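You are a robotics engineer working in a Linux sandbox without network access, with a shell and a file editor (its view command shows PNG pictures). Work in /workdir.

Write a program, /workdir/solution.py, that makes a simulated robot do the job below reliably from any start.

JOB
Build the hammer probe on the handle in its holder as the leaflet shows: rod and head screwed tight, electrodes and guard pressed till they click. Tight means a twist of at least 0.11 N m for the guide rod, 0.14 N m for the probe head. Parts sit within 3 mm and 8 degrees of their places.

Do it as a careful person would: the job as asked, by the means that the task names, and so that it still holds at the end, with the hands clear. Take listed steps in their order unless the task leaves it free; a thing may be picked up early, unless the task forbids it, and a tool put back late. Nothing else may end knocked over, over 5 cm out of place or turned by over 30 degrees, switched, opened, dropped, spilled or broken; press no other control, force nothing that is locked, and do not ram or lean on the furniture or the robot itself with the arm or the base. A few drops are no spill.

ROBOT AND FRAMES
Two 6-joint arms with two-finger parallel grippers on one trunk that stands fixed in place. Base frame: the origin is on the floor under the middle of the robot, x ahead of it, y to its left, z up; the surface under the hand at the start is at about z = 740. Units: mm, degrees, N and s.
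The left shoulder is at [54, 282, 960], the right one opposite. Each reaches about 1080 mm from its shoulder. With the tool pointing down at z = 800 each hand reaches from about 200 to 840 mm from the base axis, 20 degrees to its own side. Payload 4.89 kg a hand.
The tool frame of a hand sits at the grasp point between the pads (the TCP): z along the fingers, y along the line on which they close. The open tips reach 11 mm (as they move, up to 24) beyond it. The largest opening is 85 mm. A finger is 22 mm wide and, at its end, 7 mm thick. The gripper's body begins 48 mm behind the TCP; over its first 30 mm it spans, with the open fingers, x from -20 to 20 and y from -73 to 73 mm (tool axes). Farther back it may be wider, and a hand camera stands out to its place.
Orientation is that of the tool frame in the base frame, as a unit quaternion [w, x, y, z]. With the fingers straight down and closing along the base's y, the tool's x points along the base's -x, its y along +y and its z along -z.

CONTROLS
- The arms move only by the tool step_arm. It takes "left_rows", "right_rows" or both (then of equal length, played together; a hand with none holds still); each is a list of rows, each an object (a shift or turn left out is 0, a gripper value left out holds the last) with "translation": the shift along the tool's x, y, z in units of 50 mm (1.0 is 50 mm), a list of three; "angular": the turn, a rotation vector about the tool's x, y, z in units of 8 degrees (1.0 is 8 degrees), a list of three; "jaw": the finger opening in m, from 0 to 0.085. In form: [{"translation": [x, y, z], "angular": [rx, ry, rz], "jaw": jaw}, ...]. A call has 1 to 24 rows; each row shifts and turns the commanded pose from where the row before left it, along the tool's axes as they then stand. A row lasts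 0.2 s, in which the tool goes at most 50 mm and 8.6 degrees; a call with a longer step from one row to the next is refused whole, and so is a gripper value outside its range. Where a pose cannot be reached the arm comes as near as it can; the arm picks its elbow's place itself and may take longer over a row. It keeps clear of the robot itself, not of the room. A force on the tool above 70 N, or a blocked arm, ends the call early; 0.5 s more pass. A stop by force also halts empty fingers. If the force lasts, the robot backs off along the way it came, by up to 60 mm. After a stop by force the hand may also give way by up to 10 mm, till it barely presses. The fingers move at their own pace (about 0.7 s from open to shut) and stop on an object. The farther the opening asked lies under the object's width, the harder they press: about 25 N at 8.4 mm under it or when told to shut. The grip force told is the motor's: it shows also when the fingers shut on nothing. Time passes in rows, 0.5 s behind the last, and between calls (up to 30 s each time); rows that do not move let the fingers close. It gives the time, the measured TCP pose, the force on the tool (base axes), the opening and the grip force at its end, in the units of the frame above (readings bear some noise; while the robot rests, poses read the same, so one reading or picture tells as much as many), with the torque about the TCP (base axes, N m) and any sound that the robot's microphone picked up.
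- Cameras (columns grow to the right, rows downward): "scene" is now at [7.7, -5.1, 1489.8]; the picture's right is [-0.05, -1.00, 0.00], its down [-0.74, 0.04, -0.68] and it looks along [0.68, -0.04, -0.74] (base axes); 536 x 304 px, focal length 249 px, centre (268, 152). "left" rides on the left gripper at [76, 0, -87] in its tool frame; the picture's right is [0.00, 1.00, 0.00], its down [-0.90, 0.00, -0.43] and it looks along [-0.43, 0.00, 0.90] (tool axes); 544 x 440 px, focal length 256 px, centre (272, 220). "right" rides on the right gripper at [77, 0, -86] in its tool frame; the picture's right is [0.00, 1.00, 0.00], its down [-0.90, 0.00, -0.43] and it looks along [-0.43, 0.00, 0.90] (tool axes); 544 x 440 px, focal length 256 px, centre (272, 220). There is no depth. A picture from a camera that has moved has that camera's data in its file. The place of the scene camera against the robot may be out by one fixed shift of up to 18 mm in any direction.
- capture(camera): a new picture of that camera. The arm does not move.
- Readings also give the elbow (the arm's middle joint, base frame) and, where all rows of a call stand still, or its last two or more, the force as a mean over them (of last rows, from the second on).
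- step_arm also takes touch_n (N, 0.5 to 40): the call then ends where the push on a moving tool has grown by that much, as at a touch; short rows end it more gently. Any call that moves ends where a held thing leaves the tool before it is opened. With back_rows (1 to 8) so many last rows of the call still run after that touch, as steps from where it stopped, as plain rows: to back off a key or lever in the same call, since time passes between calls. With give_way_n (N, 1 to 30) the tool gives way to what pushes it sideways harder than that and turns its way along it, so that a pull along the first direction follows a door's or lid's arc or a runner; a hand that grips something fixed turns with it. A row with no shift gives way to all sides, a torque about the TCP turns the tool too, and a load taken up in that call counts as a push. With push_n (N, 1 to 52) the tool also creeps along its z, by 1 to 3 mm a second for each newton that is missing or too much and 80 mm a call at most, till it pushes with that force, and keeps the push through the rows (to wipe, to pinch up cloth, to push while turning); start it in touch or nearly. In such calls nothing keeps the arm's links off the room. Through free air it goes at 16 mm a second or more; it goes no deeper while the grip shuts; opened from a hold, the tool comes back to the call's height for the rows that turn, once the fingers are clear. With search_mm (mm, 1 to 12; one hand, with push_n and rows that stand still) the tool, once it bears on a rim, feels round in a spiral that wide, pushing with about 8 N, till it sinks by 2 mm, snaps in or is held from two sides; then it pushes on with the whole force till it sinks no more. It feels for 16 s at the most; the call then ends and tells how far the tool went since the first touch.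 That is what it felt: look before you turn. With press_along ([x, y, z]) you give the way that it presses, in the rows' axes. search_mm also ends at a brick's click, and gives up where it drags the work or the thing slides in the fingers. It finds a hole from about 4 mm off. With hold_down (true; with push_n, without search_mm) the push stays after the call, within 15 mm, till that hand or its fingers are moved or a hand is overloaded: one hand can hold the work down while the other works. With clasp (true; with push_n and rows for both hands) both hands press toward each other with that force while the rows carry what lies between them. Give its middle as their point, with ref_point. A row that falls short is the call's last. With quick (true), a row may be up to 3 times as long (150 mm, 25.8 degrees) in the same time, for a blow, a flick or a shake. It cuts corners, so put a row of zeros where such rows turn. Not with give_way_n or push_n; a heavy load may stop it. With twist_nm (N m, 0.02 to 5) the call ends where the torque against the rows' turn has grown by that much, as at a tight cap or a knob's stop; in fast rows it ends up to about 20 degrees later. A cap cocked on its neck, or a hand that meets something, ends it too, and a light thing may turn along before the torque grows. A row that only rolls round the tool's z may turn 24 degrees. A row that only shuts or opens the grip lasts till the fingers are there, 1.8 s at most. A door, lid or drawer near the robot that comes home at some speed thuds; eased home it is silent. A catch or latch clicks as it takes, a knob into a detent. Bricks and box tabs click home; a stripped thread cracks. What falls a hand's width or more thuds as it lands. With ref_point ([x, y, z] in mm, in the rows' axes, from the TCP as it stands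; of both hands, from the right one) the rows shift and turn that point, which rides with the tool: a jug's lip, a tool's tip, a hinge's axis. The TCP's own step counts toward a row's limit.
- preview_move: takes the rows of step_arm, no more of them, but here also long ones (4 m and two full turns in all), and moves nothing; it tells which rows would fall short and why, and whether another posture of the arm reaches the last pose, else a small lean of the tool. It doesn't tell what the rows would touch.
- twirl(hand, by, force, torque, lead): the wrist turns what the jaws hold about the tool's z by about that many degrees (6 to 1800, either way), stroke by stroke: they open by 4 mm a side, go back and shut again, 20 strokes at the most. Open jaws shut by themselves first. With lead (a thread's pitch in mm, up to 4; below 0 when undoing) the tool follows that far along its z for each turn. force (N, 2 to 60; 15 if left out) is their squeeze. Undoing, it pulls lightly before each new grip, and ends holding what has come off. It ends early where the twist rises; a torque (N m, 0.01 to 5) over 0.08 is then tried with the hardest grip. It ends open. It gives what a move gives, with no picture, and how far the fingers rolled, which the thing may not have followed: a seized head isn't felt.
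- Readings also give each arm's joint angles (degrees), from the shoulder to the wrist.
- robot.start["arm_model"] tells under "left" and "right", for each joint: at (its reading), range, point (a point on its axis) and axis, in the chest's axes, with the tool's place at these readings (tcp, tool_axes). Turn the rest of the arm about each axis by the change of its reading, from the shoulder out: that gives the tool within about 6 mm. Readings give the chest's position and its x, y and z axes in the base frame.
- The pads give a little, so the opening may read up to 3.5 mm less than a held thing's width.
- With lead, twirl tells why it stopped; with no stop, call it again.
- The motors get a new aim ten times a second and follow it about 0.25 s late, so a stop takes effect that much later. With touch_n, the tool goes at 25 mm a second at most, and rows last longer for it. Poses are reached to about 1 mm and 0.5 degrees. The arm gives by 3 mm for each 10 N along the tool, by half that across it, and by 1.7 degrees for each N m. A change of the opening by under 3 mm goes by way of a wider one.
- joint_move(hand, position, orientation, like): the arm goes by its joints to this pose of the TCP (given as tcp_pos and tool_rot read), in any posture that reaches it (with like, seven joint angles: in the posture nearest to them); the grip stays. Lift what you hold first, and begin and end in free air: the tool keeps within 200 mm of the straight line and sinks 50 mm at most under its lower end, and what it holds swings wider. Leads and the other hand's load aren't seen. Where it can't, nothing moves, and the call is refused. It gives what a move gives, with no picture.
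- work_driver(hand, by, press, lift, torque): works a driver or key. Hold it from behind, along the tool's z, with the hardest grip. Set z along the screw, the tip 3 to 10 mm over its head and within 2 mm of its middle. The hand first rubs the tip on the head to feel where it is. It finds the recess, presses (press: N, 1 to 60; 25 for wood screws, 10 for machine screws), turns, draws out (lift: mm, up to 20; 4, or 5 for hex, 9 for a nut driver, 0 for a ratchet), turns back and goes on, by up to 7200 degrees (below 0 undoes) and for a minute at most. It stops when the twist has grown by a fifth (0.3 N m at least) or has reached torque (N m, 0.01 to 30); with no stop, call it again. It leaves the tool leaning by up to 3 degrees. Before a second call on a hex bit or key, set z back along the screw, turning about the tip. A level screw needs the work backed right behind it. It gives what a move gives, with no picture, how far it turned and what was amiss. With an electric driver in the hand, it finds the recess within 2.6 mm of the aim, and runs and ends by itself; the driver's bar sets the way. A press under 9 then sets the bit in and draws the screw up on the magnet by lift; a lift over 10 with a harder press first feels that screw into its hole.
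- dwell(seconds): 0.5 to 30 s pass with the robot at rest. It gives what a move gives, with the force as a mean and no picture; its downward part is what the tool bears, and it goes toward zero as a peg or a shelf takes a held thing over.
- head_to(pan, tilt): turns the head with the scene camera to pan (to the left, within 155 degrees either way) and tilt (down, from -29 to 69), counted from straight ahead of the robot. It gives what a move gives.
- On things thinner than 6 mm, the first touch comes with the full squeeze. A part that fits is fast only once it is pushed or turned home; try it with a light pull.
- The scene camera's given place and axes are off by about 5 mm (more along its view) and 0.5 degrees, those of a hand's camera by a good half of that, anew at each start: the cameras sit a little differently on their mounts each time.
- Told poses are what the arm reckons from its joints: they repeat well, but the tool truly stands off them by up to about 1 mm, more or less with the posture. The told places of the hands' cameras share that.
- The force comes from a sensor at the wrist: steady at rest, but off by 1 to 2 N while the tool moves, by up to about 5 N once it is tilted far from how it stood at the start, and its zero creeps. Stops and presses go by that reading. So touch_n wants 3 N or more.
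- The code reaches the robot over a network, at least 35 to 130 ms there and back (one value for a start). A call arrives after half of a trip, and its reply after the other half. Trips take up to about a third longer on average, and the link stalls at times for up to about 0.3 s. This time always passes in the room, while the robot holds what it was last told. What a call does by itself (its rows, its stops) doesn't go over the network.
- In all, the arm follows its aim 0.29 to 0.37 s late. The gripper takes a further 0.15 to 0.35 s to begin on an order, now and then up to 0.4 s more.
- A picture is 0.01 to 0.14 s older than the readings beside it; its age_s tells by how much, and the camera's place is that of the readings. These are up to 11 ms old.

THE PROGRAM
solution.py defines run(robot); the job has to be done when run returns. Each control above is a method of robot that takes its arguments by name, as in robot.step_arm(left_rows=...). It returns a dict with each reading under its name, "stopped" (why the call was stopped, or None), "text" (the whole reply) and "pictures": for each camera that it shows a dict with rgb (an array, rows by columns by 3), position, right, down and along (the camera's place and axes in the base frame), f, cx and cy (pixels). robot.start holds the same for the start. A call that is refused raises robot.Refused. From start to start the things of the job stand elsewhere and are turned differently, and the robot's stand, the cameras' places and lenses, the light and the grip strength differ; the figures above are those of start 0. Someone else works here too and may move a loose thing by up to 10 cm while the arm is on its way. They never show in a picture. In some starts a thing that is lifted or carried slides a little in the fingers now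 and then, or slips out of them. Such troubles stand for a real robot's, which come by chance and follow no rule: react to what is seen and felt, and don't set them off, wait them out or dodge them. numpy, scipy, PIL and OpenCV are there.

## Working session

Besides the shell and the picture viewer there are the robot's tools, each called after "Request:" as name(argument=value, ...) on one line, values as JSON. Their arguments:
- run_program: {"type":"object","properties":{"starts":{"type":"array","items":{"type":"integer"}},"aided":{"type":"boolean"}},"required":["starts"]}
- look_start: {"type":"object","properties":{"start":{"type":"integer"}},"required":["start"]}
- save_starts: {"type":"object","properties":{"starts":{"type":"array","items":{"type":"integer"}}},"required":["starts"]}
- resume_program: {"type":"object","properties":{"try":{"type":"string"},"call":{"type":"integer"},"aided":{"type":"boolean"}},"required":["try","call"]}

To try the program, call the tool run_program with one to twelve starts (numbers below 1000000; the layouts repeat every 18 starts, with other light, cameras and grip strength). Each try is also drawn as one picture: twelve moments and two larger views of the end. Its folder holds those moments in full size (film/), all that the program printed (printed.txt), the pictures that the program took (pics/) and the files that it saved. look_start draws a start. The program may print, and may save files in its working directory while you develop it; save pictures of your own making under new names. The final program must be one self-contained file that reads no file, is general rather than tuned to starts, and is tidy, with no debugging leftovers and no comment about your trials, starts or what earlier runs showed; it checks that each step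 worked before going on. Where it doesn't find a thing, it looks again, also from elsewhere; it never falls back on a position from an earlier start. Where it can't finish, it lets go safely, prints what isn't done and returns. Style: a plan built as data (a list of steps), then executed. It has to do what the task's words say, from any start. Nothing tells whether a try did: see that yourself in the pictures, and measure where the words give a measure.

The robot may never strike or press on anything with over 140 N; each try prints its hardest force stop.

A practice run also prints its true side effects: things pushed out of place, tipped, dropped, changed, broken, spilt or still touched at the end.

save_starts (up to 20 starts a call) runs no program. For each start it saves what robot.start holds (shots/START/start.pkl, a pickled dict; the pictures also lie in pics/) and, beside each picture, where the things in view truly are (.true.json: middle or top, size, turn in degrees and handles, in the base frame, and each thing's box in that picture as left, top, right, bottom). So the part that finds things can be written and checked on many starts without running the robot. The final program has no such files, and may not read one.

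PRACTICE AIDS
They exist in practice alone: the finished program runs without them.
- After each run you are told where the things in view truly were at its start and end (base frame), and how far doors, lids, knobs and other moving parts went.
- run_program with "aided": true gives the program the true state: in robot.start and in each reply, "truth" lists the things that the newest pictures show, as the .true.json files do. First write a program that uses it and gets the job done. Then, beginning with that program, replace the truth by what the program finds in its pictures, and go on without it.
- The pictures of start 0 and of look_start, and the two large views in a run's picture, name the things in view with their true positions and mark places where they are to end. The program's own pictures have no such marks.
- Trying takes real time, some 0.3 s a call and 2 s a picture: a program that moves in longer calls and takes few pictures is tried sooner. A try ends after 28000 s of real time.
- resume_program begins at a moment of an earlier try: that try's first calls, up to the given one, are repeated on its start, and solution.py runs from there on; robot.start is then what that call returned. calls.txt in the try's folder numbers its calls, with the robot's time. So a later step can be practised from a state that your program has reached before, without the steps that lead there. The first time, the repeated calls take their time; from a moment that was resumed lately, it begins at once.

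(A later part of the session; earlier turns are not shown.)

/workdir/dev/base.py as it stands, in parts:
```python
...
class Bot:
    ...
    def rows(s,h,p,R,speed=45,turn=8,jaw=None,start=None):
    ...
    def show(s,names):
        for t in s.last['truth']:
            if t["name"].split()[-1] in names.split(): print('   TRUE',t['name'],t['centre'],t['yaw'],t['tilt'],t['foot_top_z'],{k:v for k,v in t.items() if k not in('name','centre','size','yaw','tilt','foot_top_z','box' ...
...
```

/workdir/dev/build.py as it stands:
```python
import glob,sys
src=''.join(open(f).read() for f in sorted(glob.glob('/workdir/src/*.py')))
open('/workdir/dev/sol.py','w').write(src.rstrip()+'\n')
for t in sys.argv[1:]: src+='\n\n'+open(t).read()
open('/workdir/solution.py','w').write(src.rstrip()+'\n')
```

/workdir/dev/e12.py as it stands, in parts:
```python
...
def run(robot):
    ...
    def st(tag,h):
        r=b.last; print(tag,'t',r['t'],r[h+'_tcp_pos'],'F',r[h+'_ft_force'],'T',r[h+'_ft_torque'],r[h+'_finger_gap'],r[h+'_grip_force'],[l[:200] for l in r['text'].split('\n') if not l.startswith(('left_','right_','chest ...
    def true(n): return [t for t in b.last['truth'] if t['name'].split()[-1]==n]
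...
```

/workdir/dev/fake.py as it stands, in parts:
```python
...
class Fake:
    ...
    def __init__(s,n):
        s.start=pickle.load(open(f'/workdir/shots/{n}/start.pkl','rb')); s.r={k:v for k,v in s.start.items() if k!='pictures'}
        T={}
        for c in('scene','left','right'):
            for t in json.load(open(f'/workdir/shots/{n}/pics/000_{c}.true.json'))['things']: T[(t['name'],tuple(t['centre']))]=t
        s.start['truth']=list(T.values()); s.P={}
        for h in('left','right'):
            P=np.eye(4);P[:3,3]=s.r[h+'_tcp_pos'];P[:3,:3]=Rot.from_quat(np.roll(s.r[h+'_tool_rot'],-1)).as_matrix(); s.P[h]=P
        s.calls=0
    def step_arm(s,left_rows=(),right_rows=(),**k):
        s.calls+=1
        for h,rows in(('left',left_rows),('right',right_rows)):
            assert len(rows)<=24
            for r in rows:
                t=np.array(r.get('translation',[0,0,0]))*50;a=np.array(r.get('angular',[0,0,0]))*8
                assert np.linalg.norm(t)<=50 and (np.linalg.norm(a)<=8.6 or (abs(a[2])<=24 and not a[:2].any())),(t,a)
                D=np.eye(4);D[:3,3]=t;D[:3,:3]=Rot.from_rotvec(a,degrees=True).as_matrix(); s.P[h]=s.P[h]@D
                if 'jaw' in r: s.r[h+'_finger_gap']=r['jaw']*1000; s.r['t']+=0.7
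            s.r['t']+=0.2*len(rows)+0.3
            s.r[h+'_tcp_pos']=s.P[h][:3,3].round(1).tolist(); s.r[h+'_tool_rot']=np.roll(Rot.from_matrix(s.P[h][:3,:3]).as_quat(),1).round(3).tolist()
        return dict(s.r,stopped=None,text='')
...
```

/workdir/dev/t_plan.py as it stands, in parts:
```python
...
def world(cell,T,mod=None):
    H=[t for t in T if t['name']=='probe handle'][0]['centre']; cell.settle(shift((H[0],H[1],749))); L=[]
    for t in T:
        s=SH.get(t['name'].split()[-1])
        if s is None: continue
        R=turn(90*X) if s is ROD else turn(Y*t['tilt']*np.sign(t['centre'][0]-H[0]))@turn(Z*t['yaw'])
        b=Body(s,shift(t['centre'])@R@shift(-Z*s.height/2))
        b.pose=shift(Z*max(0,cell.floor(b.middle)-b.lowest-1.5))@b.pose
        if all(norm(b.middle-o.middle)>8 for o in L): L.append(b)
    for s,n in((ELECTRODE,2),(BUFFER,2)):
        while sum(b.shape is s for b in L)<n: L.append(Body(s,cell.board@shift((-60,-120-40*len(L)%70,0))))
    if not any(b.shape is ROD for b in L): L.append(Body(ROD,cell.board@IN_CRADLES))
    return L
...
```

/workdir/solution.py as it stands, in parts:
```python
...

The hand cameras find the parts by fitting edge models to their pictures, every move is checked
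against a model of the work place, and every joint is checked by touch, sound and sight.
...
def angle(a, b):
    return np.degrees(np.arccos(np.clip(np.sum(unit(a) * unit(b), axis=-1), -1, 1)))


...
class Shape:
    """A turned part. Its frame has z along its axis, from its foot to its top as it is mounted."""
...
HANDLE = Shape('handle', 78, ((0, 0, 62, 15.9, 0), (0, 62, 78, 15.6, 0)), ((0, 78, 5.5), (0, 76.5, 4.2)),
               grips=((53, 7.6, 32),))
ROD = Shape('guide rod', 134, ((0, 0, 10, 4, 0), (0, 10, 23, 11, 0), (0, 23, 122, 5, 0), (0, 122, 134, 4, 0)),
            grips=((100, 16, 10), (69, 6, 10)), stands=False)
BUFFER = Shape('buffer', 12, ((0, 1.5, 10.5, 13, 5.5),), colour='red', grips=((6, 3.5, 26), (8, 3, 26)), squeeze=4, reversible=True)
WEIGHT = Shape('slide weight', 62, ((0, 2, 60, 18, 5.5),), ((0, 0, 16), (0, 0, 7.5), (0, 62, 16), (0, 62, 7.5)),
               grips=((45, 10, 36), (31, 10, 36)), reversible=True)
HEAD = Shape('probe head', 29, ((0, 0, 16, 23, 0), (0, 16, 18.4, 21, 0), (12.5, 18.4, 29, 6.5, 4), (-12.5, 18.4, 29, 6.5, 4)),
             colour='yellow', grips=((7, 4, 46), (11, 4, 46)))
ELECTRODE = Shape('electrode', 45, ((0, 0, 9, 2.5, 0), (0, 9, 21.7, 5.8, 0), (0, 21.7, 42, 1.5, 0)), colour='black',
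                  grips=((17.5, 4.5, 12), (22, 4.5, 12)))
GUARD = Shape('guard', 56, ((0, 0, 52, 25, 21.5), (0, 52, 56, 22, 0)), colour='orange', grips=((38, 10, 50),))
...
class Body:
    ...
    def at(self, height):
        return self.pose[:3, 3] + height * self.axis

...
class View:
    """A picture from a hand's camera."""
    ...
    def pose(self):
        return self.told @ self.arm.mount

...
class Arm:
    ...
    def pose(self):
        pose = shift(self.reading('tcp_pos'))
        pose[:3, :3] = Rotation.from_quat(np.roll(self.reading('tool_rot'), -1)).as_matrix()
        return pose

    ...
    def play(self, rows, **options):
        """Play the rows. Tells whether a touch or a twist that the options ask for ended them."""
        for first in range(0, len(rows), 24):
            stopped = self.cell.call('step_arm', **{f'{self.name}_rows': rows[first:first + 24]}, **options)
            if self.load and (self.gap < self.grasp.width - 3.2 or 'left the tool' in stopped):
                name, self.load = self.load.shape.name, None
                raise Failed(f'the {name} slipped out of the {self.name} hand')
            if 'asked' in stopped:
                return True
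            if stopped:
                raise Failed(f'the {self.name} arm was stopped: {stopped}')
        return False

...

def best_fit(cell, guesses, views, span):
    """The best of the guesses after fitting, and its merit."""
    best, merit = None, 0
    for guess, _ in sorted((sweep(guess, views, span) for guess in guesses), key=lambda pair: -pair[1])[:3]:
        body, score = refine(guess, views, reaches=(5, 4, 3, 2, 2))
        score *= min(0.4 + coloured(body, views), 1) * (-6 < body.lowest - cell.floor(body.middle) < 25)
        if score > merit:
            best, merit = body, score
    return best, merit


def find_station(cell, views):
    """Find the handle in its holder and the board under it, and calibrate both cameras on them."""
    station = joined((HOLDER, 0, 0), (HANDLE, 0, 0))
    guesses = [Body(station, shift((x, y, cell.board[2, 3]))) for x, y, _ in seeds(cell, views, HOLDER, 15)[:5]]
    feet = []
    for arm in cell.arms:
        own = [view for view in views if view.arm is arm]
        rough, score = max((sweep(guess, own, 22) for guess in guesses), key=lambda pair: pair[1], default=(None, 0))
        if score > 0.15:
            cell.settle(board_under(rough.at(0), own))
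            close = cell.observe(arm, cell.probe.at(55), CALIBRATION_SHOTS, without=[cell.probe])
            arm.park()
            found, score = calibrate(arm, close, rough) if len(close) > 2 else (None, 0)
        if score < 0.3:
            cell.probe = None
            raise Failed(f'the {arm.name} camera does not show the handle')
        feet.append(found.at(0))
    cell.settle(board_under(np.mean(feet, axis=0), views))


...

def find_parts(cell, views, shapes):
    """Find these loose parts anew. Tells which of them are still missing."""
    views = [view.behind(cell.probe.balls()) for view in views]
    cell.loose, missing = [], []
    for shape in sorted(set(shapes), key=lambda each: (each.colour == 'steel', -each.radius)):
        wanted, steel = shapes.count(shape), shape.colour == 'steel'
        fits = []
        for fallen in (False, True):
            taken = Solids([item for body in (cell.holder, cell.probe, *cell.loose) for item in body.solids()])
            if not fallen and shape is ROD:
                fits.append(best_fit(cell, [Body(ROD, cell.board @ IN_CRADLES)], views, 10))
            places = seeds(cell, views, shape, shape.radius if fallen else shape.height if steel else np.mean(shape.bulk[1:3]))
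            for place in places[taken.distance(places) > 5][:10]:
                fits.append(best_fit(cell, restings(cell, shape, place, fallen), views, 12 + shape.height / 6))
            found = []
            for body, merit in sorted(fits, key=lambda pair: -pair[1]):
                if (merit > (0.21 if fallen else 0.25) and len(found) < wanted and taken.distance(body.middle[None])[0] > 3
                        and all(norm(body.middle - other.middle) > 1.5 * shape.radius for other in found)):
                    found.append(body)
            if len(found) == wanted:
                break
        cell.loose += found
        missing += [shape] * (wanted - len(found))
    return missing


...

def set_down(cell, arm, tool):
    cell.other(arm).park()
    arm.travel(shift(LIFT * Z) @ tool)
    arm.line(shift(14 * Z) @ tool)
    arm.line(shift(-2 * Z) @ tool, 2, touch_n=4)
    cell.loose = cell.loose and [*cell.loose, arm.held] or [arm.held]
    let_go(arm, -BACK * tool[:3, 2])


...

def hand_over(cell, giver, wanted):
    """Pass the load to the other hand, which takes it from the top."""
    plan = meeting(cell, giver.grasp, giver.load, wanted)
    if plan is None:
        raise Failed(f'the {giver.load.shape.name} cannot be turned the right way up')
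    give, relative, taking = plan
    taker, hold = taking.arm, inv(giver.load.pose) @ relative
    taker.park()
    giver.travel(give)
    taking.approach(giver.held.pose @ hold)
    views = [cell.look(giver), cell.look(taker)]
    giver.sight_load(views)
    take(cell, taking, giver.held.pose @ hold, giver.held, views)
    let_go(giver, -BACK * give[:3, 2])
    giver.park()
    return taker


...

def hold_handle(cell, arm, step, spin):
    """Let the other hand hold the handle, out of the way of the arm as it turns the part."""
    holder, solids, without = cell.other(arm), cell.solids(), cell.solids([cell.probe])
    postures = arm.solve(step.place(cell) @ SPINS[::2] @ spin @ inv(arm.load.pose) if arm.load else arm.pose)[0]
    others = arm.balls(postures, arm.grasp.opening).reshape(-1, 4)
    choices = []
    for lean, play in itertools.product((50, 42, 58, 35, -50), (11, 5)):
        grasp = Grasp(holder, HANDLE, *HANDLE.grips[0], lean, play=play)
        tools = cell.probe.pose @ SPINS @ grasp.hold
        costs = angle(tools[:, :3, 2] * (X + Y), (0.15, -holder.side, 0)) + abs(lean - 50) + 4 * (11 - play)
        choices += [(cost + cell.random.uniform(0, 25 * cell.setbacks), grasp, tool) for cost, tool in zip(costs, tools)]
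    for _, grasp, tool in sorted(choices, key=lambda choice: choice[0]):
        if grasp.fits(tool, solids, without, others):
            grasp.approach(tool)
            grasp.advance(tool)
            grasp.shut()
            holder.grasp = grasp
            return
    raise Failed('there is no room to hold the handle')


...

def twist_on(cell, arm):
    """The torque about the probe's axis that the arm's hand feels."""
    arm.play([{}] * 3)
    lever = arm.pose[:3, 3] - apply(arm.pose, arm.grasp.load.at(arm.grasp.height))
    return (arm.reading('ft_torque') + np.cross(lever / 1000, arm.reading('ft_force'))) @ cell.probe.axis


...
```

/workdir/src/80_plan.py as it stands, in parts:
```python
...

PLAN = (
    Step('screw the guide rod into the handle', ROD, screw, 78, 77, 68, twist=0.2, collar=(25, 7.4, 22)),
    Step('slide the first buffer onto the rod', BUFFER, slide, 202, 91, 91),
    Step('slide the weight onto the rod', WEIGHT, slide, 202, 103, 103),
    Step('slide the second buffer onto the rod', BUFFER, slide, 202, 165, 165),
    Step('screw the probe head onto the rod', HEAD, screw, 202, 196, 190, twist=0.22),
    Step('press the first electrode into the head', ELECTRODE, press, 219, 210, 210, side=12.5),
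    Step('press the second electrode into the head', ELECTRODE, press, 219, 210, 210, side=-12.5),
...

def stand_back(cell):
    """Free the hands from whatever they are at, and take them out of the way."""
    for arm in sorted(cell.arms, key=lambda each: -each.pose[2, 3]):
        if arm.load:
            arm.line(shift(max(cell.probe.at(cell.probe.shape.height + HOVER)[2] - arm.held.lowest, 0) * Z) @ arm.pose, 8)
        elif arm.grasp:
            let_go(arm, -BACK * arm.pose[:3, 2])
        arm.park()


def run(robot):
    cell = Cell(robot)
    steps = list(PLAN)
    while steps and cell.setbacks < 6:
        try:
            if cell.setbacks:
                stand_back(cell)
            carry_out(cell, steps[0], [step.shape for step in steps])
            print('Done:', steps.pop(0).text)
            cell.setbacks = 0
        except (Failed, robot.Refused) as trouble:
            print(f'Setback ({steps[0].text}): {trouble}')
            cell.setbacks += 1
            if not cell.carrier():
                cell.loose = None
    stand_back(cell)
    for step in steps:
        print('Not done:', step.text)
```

```bash
cd /workdir && cat > dev/log.py <<'E'
# ---- dev logging trailer
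import pickle,time,sys,traceback,builtins,os
TR=[]; REC=[]; VIS=[]; G={}
def tr(*a):
    TR.append('%d %.0f '%(G.get('n',0),G.get('t',0))+' '.join(str(x) for x in a))
def r1(x): return np.round(np.asarray(x,float),1).tolist()
_print=builtins.print
def print(*a):
    tr('>>',*a)
    if not str(a[0]).startswith('Done'): _print('[%d]'%G.get('n',0),*a)
NAMES={'guide rod':'guide rod','buffer':'rubber buffer','slide weight':'slide weight','probe head':'probe head','electrode':'electrode','guard':'electrode guard','handle':'probe handle'}
def truth_err(body):
    T=[t for t in G.get('truth',{}).values() if t['name']==NAMES.get(body.shape.name,'probe handle')]
    if not T: return ''
    mid=body.at(39) if body.shape.name=='probe' else body.middle
    t=min(T,key=lambda t:norm(mid-t['centre']))
    return 'err%s tilt %.0f/%s yaw %.0f/%s'%(r1(mid-t['centre']),angle(body.axis,Z),t['tilt'],np.degrees(np.arctan2(body.pose[1,0],body.pose[0,0])),t['yaw'])
class Rec:
    def __init__(s,r): s.r=r; s.start=r.start; s.Refused=r.Refused
    def __getattr__(s,k):
        def f(**a):
            G['n']=G.get('n',0)+1
            try: o=getattr(s.r,k)(**a)
            except s.r.Refused as e: tr('REFUSED',k,e); raise
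            G['t']=o.get('t',G.get('t',0))
            if o.get('truth'):
                names={t['name'] for t in o['truth']}
                old={kk:t for kk,t in G.get('truth',{}).items() if t['name'] not in names}
                G['truth']={**old,**{(t['name'],i):t for i,t in enumerate(o['truth'])}} if k=='capture' else G.get('truth',{})
            oo={kk:v for kk,v in o.items() if kk!='pictures'}
            if k=='capture':
                pic=dict(o['pictures'][a['camera']]); pic['rgb']=cv2.imencode('.jpg',pic['rgb'],[cv2.IMWRITE_JPEG_QUALITY,98,cv2.IMWRITE_JPEG_SAMPLING_FACTOR,cv2.IMWRITE_JPEG_SAMPLING_FACTOR_444])[1]; oo['pic']=pic
                o['pictures'][a['camera']]['idx']=G['n']
            REC.append((G['n'],k,a,oo))
            if k=='step_arm':
                h='left' if 'left_rows' in a else 'right'; rows=a[h+'_rows']
                heard=[l for l in o['text'].splitlines() if l.startswith('heard')]
                oth='right' if h=='left' else 'left'
                tr('  ',h[0],len(rows),{kk:v for kk,v in a.items() if not kk.endswith('_rows')} or '',('jaw %.1f'%(rows[0]['jaw']*1000)) if 'jaw' in rows[0] else '',
                   'p',r1(o[h+'_tcp_pos']),'F',r1(o[h+'_ft_force']),'Tz',o[h+'_ft_torque'][2],'oF',r1(o[oth+'_ft_force']),o[oth+'_ft_torque'][2],'gap',o[h+'_finger_gap'],o[h+'_grip_force'],(o['stopped'] or '')[:60],*heard)
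            return o
        return f
_vi=View.__init__
def _vinit(s,picture,arm): _vi(s,picture,arm); s.idx=picture.get('idx')
View.__init__=_vinit
def dump(x):
    if isinstance(x,View): return ('view',x.idx,x.arm.name,x.arm.mount.copy(),x.screens.astype(np.float32))
    if isinstance(x,Body): return ('body',tuple(getattr(x.shape,f) for f in x.shape.__dataclass_fields__),x.pose.copy())
    if isinstance(x,(list,tuple)): return [dump(y) for y in x]
    if isinstance(x,Cell): return ('cell',x.board.copy(),dump(x.probe),dump(x.loose))
    if isinstance(x,Shape): return ('shape',x.name)
    if isinstance(x,(Arm,Grasp)) or callable(x): return None
    return x
_refine=refine
def refine(body,views,*a,**k):
    out,score=_refine(body,views,*a,**k); who=sys._getframe(1).f_code.co_name
    if who not in('best_fit',):
        VIS.append(('refine',who,G['n'],dump([body,views]),a,k,dump(out),score))
        tr('refine',who,body.shape.name,[v.idx for v in views],'score %.2f'%score,'moved',r1(out.middle-body.middle),'%.1f'%angle(out.axis,body.axis),truth_err(out))
    return out,score
_best=best_fit
def best_fit(cell,guesses,views,span):
    b,m=_best(cell,guesses,views,span)
    if sys._getframe(1).f_code.co_name!='find_parts':
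        VIS.append(('best_fit',sys._getframe(1).f_code.co_name,G['n'],dump([cell,guesses[0],views]),span,{},dump(b),m))
        tr('best_fit',guesses[0].shape.name,[v.idx for v in views],'merit %.2f'%m,b and truth_err(b))
    return b,m
_fp=find_parts
def find_parts(cell,views,shapes):
    VIS.append(('find_parts','',G['n'],dump([cell,views,shapes])))
    o=_fp(cell,views,shapes)
    for b in cell.loose: tr('found',b.shape.name,r1(b.middle),truth_err(b))
    tr('missing',[s.name for s in o]); return o
def _wrap(name,show=lambda *a:''):
    f=globals()[name]
    def g(*a,**k):
        tr(name,show(*a)); o=f(*a,**k)
        if isinstance(o,(bool,float,np.floating)): tr(name,'->',o)
        return o
    globals()[name]=g
for _n in('survey','find_station','inspect','set_down','hand_over','hold_handle','watch','tighten','examine','stand_back','twist_on','let_go'):
    if _n in globals(): _wrap(_n)
_wrap('take',lambda c,g,*a:(g.arm.name,g.shape.name,g.height,g.lean,g.offset,g.play))
_co=carry_out
def carry_out(cell,step,*a):
    tr('=====',step.text)
    G.setdefault('states',{})[G.get('n',0)]=dict(step=[s.text for s in PLAN].index(step.text),cell=dump(cell),mounts=[x.mount.copy() for x in cell.arms])
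    return _co(cell,step,*a)
def undump(x,views=None):
    if isinstance(x,tuple) and x[0]=='body':
        known={s.name:s for s in(HANDLE,ROD,BUFFER,WEIGHT,HEAD,ELECTRODE,GUARD)}
        return Body(known.get(x[1][0]) or Shape(*x[1]),x[2])
    if isinstance(x,list): return [undump(y) for y in x]
    return x
_run=run
def run(robot):
    t0=time.time()
    try:
        if 'prepare' in globals(): prepare(robot)
        _run(Rec(robot))
    except Exception: _print(traceback.format_exc()[-900:]); tr(traceback.format_exc())
    finally:
        open('trace.txt','w').write('\n'.join(TR)+'\n')
        pickle.dump(dict(rec=REC,vis=VIS,states=G.get('states'),start={k:v for k,v in robot.start.items() if k!='pictures'}),open('rec.pkl','wb'))
        _print('sim %.0f real %.0f cpu %.0f calls %d'%(G.get('t',0),time.time()-t0,time.process_time(),G.get('n',0)))
E
python - <<'E'
import re
p='/workdir/src/80_plan.py'; s=open(p).read()
s=s.replace("cell.setbacks < 6","cell.setbacks < ATTEMPTS").replace("PLAN = (","ATTEMPTS = 6  # at each step\nPLAN = (")
open(p,'w').write(s)
E
echo "ATTEMPTS=2" > dev/few.py; python dev/build.py dev/log.py dev/few.py && python -c "import ast;ast.parse(open('solution.py').read())"
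```

```text
(no output)
```

Request:
run_program(starts=[0,2,3,5], aided=true)

```text
start 0: the program ran to its end; ended at 805 s after 475 calls; force stops 0; side effects: none; picture: runs/018_start0/film.png
truly, at the start (base frame, mm): rubber buffer middle [520.0, 53.0, 755.0], turned -22.0 degrees; rubber buffer middle [744.0, -243.0, 755.0], turned -27.0 degrees; slide weight middle [783.0, 93.0, 780.0], turned 144.0 degrees; guide rod middle [589.0, 193.0, 771.0], turned 0.0 degrees; probe head middle [763.0, 162.0, 763.0], turned 96.0 degrees; electrode middle [800.0, 27.0, 771.0], turned 33.0 degrees; electrode middle [588.0, -78.0, 771.0], turned 41.0 degrees; electrode guard middle [864.0, 56.0, 774.0], turned -30.0 degrees; folded teal t-shirt middle [623.0, -408.0, 771.0], turned -89.0 degrees; folded teal t-shirt middle [617.0, -403.0, 750.0], turned -91.0 degrees; probe handle middle [710.0, 30.0, 788.0], turned -90.0 degrees; red long-sleeved top middle [750.0, 448.0, 768.0], its own corners (two of the hem, then the upper outer ends) [[763.0, 364.0, 744.0], [719.0, 373.0, 741.0], [677.0, 452.0, 755.0], [748.0, 508.0, 755.0]], the middle of its top edge [669.0, 469.0, 753.0], 15% lying open; hammer probe parts board middle [680.0, 30.0, 761.0], turned -90.0 degrees; yellow t-shirt middle [843.0, -395.0, 769.0], its own corners (two of the hem, then the upper outer ends) [[892.0, -415.0, 742.0], [826.0, -410.0, 741.0], [758.0, -416.0, 741.0], [909.0, -357.0, 741.0]], the middle of its top edge [789.0, -380.0, 762.0], 20% lying open
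truly, at the end (base frame, mm): rubber buffer middle [709.0, 30.0, 846.0], turned -33.0 degrees; rubber buffer middle [709.0, 29.0, 920.0], turned -25.0 degrees; slide weight middle [709.0, 29.0, 883.0], turned 131.0 degrees; guide rod middle [710.0, 30.0, 884.0], turned 74.0 degrees; probe head middle [710.0, 30.0, 954.0], turned -163.0 degrees; electrode guard middle [710.0, 30.0, 983.0], turned -13.0 degrees; folded teal t-shirt middle [623.0, -408.0, 771.0], turned -89.0 degrees; folded teal t-shirt middle [617.0, -403.0, 750.0], turned -91.0 degrees; red long-sleeved top middle [750.0, 448.0, 768.0], its own corners (two of the hem, then the upper outer ends) [[763.0, 364.0, 744.0], [719.0, 373.0, 741.0], [677.0, 452.0, 755.0], [748.0, 508.0, 755.0]], the middle of its top edge [669.0, 469.0, 753.0], 15% lying open; yellow t-shirt middle [843.0, -395.0, 769.0], its own corners (two of the hem, then the upper outer ends) [[892.0, -415.0, 742.0], [826.0, -410.0, 741.0], [758.0, -416.0, 741.0], [909.0, -357.0, 741.0]], the middle of its top edge [789.0, -380.0, 762.0], 20% lying open
[420] Setback (press the second electrode into the head): the electrode does not go on
sim 805 real 1317 cpu 25 calls 475

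start 2: the program ran to its end; ended at 693 s after 421 calls; force stops 0; side effects: none; picture: runs/018_start2/film.png
truly, at the start (base frame, mm): rubber buffer middle [682.0, 262.0, 755.0], turned 149.0 degrees; rubber buffer middle [836.0, -27.0, 755.0], turned 33.0 degrees; slide weight middle [598.0, 37.0, 780.0], turned 86.0 degrees; guide rod middle [589.0, 243.0, 771.0], turned 0.0 degrees; probe head middle [740.0, -97.0, 763.0], turned -4.0 degrees; electrode middle [556.0, -114.0, 771.0], turned 146.0 degrees; electrode middle [569.0, -56.0, 771.0], turned 111.0 degrees; electrode guard middle [498.0, -112.0, 775.0], turned 82.0 degrees; red long-sleeved top middle [750.0, 498.0, 768.0], its own corners (two of the hem, then the upper outer ends) [[763.0, 414.0, 744.0], [719.0, 423.0, 741.0], [677.0, 502.0, 755.0], [748.0, 558.0, 755.0]], the middle of its top edge [669.0, 519.0, 753.0], 15% lying open; folded teal t-shirt middle [623.0, -358.0, 771.0], turned -89.0 degrees; folded teal t-shirt middle [617.0, -352.0, 750.0], turned -91.0 degrees; probe handle middle [710.0, 80.0, 788.0], turned -90.0 degrees
truly, at the end (base frame, mm): rubber buffer middle [710.0, 80.0, 920.0], turned 134.0 degrees; rubber buffer middle [710.0, 80.0, 846.0], turned 43.0 degrees; slide weight middle [710.0, 80.0, 883.0], turned 86.0 degrees; guide rod middle [710.0, 80.0, 884.0], turned 92.0 degrees; probe head middle [710.0, 80.0, 954.0], turned 90.0 degrees; electrode guard middle [710.0, 80.0, 983.0], turned 84.0 degrees; folded teal t-shirt middle [623.0, -358.0, 771.0], turned -89.0 degrees; folded teal t-shirt middle [617.0, -352.0, 750.0], turned -91.0 degrees; red long-sleeved top middle [750.0, 498.0, 768.0], its own corners (two of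 the hem, then the upper outer ends) [[763.0, 414.0, 744.0], [719.0, 423.0, 741.0], [677.0, 502.0, 755.0], [748.0, 558.0, 755.0]], the middle of its top edge [669.0, 519.0, 753.0], 15% lying open; yellow t-shirt middle [844.0, -345.0, 769.0], its own corners (two of the hem, then the upper outer ends) [[892.0, -365.0, 742.0], [826.0, -359.0, 741.0], [758.0, -365.0, 741.0], [909.0, -307.0, 741.0]], the middle of its top edge [789.0, -330.0, 762.0], 20% lying open; probe handle middle [710.0, 80.0, 788.0], turned -90.0 degrees
sim 693 real 1197 cpu 22 calls 421

start 3: the program ran to its end; ended at 723 s after 425 calls; force stops 0; side effects: none; picture: runs/018_start3/film.png
truly, at the start (base frame, mm): rubber buffer middle [672.0, -22.0, 755.0], turned -80.0 degrees; rubber buffer middle [846.0, 23.0, 755.0], turned -104.0 degrees; slide weight middle [729.0, 170.0, 780.0], turned 110.0 degrees; guide rod middle [589.0, 43.0, 771.0], turned 0.0 degrees; probe head middle [885.0, -207.0, 754.0], turned 131.0 degrees; electrode middle [726.0, -420.0, 771.0], turned 103.0 degrees; electrode middle [792.0, -151.0, 771.0], turned -33.0 degrees; electrode guard middle [612.0, -158.0, 777.0], turned 145.0 degrees; red long-sleeved top middle [750.0, 298.0, 768.0], its own corners (two of the hem, then the upper outer ends) [[763.0, 214.0, 744.0], [719.0, 223.0, 741.0], [677.0, 302.0, 755.0], [748.0, 358.0, 755.0]], the middle of its top edge [669.0, 319.0, 753.0], 15% lying open; probe handle middle [710.0, -120.0, 788.0], turned -90.0 degrees; hammer probe parts board middle [680.0, -120.0, 761.0], turned -90.0 degrees; folded teal t-shirt middle [623.0, -558.0, 771.0], turned -89.0 degrees; folded teal t-shirt middle [616.0, -553.0, 750.0], turned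 -91.0 degrees; yellow t-shirt middle [843.0, -545.0, 769.0], its own corners (two of the hem, then the upper outer ends) [[892.0, -565.0, 742.0], [826.0, -560.0, 741.0], [758.0, -566.0, 741.0], [909.0, -507.0, 741.0]], the middle of its top edge [789.0, -530.0, 762.0], 20% lying open
truly, at the end (base frame, mm): rubber buffer middle [710.0, -119.0, 846.0], turned -115.0 degrees; rubber buffer middle [710.0, -120.0, 920.0], turned -130.0 degrees; slide weight middle [710.0, -120.0, 883.0], turned 83.0 degrees; guide rod middle [710.0, -120.0, 884.0], turned 68.0 degrees; probe head middle [710.0, -120.0, 954.0], turned -71.0 degrees; electrode middle [706.0, -108.0, 982.0], turned 121.0 degrees; electrode middle [714.0, -132.0, 982.0], turned -27.0 degrees; electrode guard middle [710.0, -120.0, 983.0], turned 149.0 degrees; folded teal t-shirt middle [623.0, -558.0, 771.0], turned -89.0 degrees; folded teal t-shirt middle [616.0, -553.0, 750.0], turned -91.0 degrees; red long-sleeved top middle [750.0, 298.0, 768.0], its own corners (two of the hem, then the upper outer ends) [[763.0, 214.0, 744.0], [719.0, 223.0, 741.0], [677.0, 302.0, 755.0], [748.0, 358.0, 755.0]], the middle of its top edge [669.0, 319.0, 753.0], 15% lying open; probe handle middle [710.0, -120.0, 788.0], turned -93.0 degrees; hammer probe parts board middle [680.0, -120.0, 761.0], turned -90.0 degrees
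sim 722 real 1131 cpu 25 calls 425

start 5: the program ran to its end; ended at 712 s after 419 calls; force stops 0; side effects: none; picture: runs/018_start5/film.png
truly, at the start (base frame, mm): rubber buffer middle [595.0, 14.0, 755.0], turned 179.0 degrees; rubber buffer middle [575.0, -219.0, 755.0], turned -139.0 degrees; slide weight middle [933.0, 116.0, 771.0], turned 40.0 degrees; guide rod middle [639.0, 143.0, 771.0], turned 0.0 degrees; probe head middle [771.0, -172.0, 763.0], turned 89.0 degrees; electrode middle [657.0, -295.0, 771.0], turned 81.0 degrees; electrode guard middle [627.0, -154.0, 777.0], turned 144.0 degrees; folded teal t-shirt middle [673.0, -458.0, 771.0], turned -89.0 degrees; folded teal t-shirt middle [666.0, -453.0, 750.0], turned -91.0 degrees; yellow t-shirt middle [893.0, -445.0, 769.0], its own corners (two of the hem, then the upper outer ends) [[942.0, -465.0, 742.0], [876.0, -460.0, 741.0], [808.0, -466.0, 741.0], [959.0, -407.0, 741.0]], the middle of its top edge [839.0, -430.0, 762.0], 20% lying open; probe handle middle [760.0, -20.0, 788.0], turned -90.0 degrees
truly, at the end (base frame, mm): rubber buffer middle [759.0, -20.0, 846.0], turned 178.0 degrees; rubber buffer middle [759.0, -20.0, 920.0], turned -39.0 degrees; slide weight middle [759.0, -20.0, 883.0], turned 52.0 degrees; guide rod middle [759.0, -20.0, 884.0], turned 70.0 degrees; probe head middle [759.0, -20.0, 954.0], turned -64.0 degrees; electrode middle [754.0, -9.0, 982.0], turned 46.0 degrees; electrode middle [765.0, -31.0, 982.0], turned 90.0 degrees; electrode guard middle [759.0, -20.0, 983.0], turned 154.0 degrees; folded teal t-shirt middle [673.0, -458.0, 771.0], turned -89.0 degrees; folded teal t-shirt middle [666.0, -453.0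, 750.0], turned -91.0 degrees; red long-sleeved top middle [800.0, 398.0, 768.0], its own corners (two of the hem, then the upper outer ends) [[813.0, 314.0, 744.0], [769.0, 323.0, 741.0], [727.0, 402.0, 755.0], [798.0, 458.0, 755.0]], the middle of its top edge [719.0, 419.0, 753.0], 15% lying open
[221] Setback (slide the second buffer onto the rod): there is no free way for the left arm
sim 712 real 1131 cpu 24 calls 419
```

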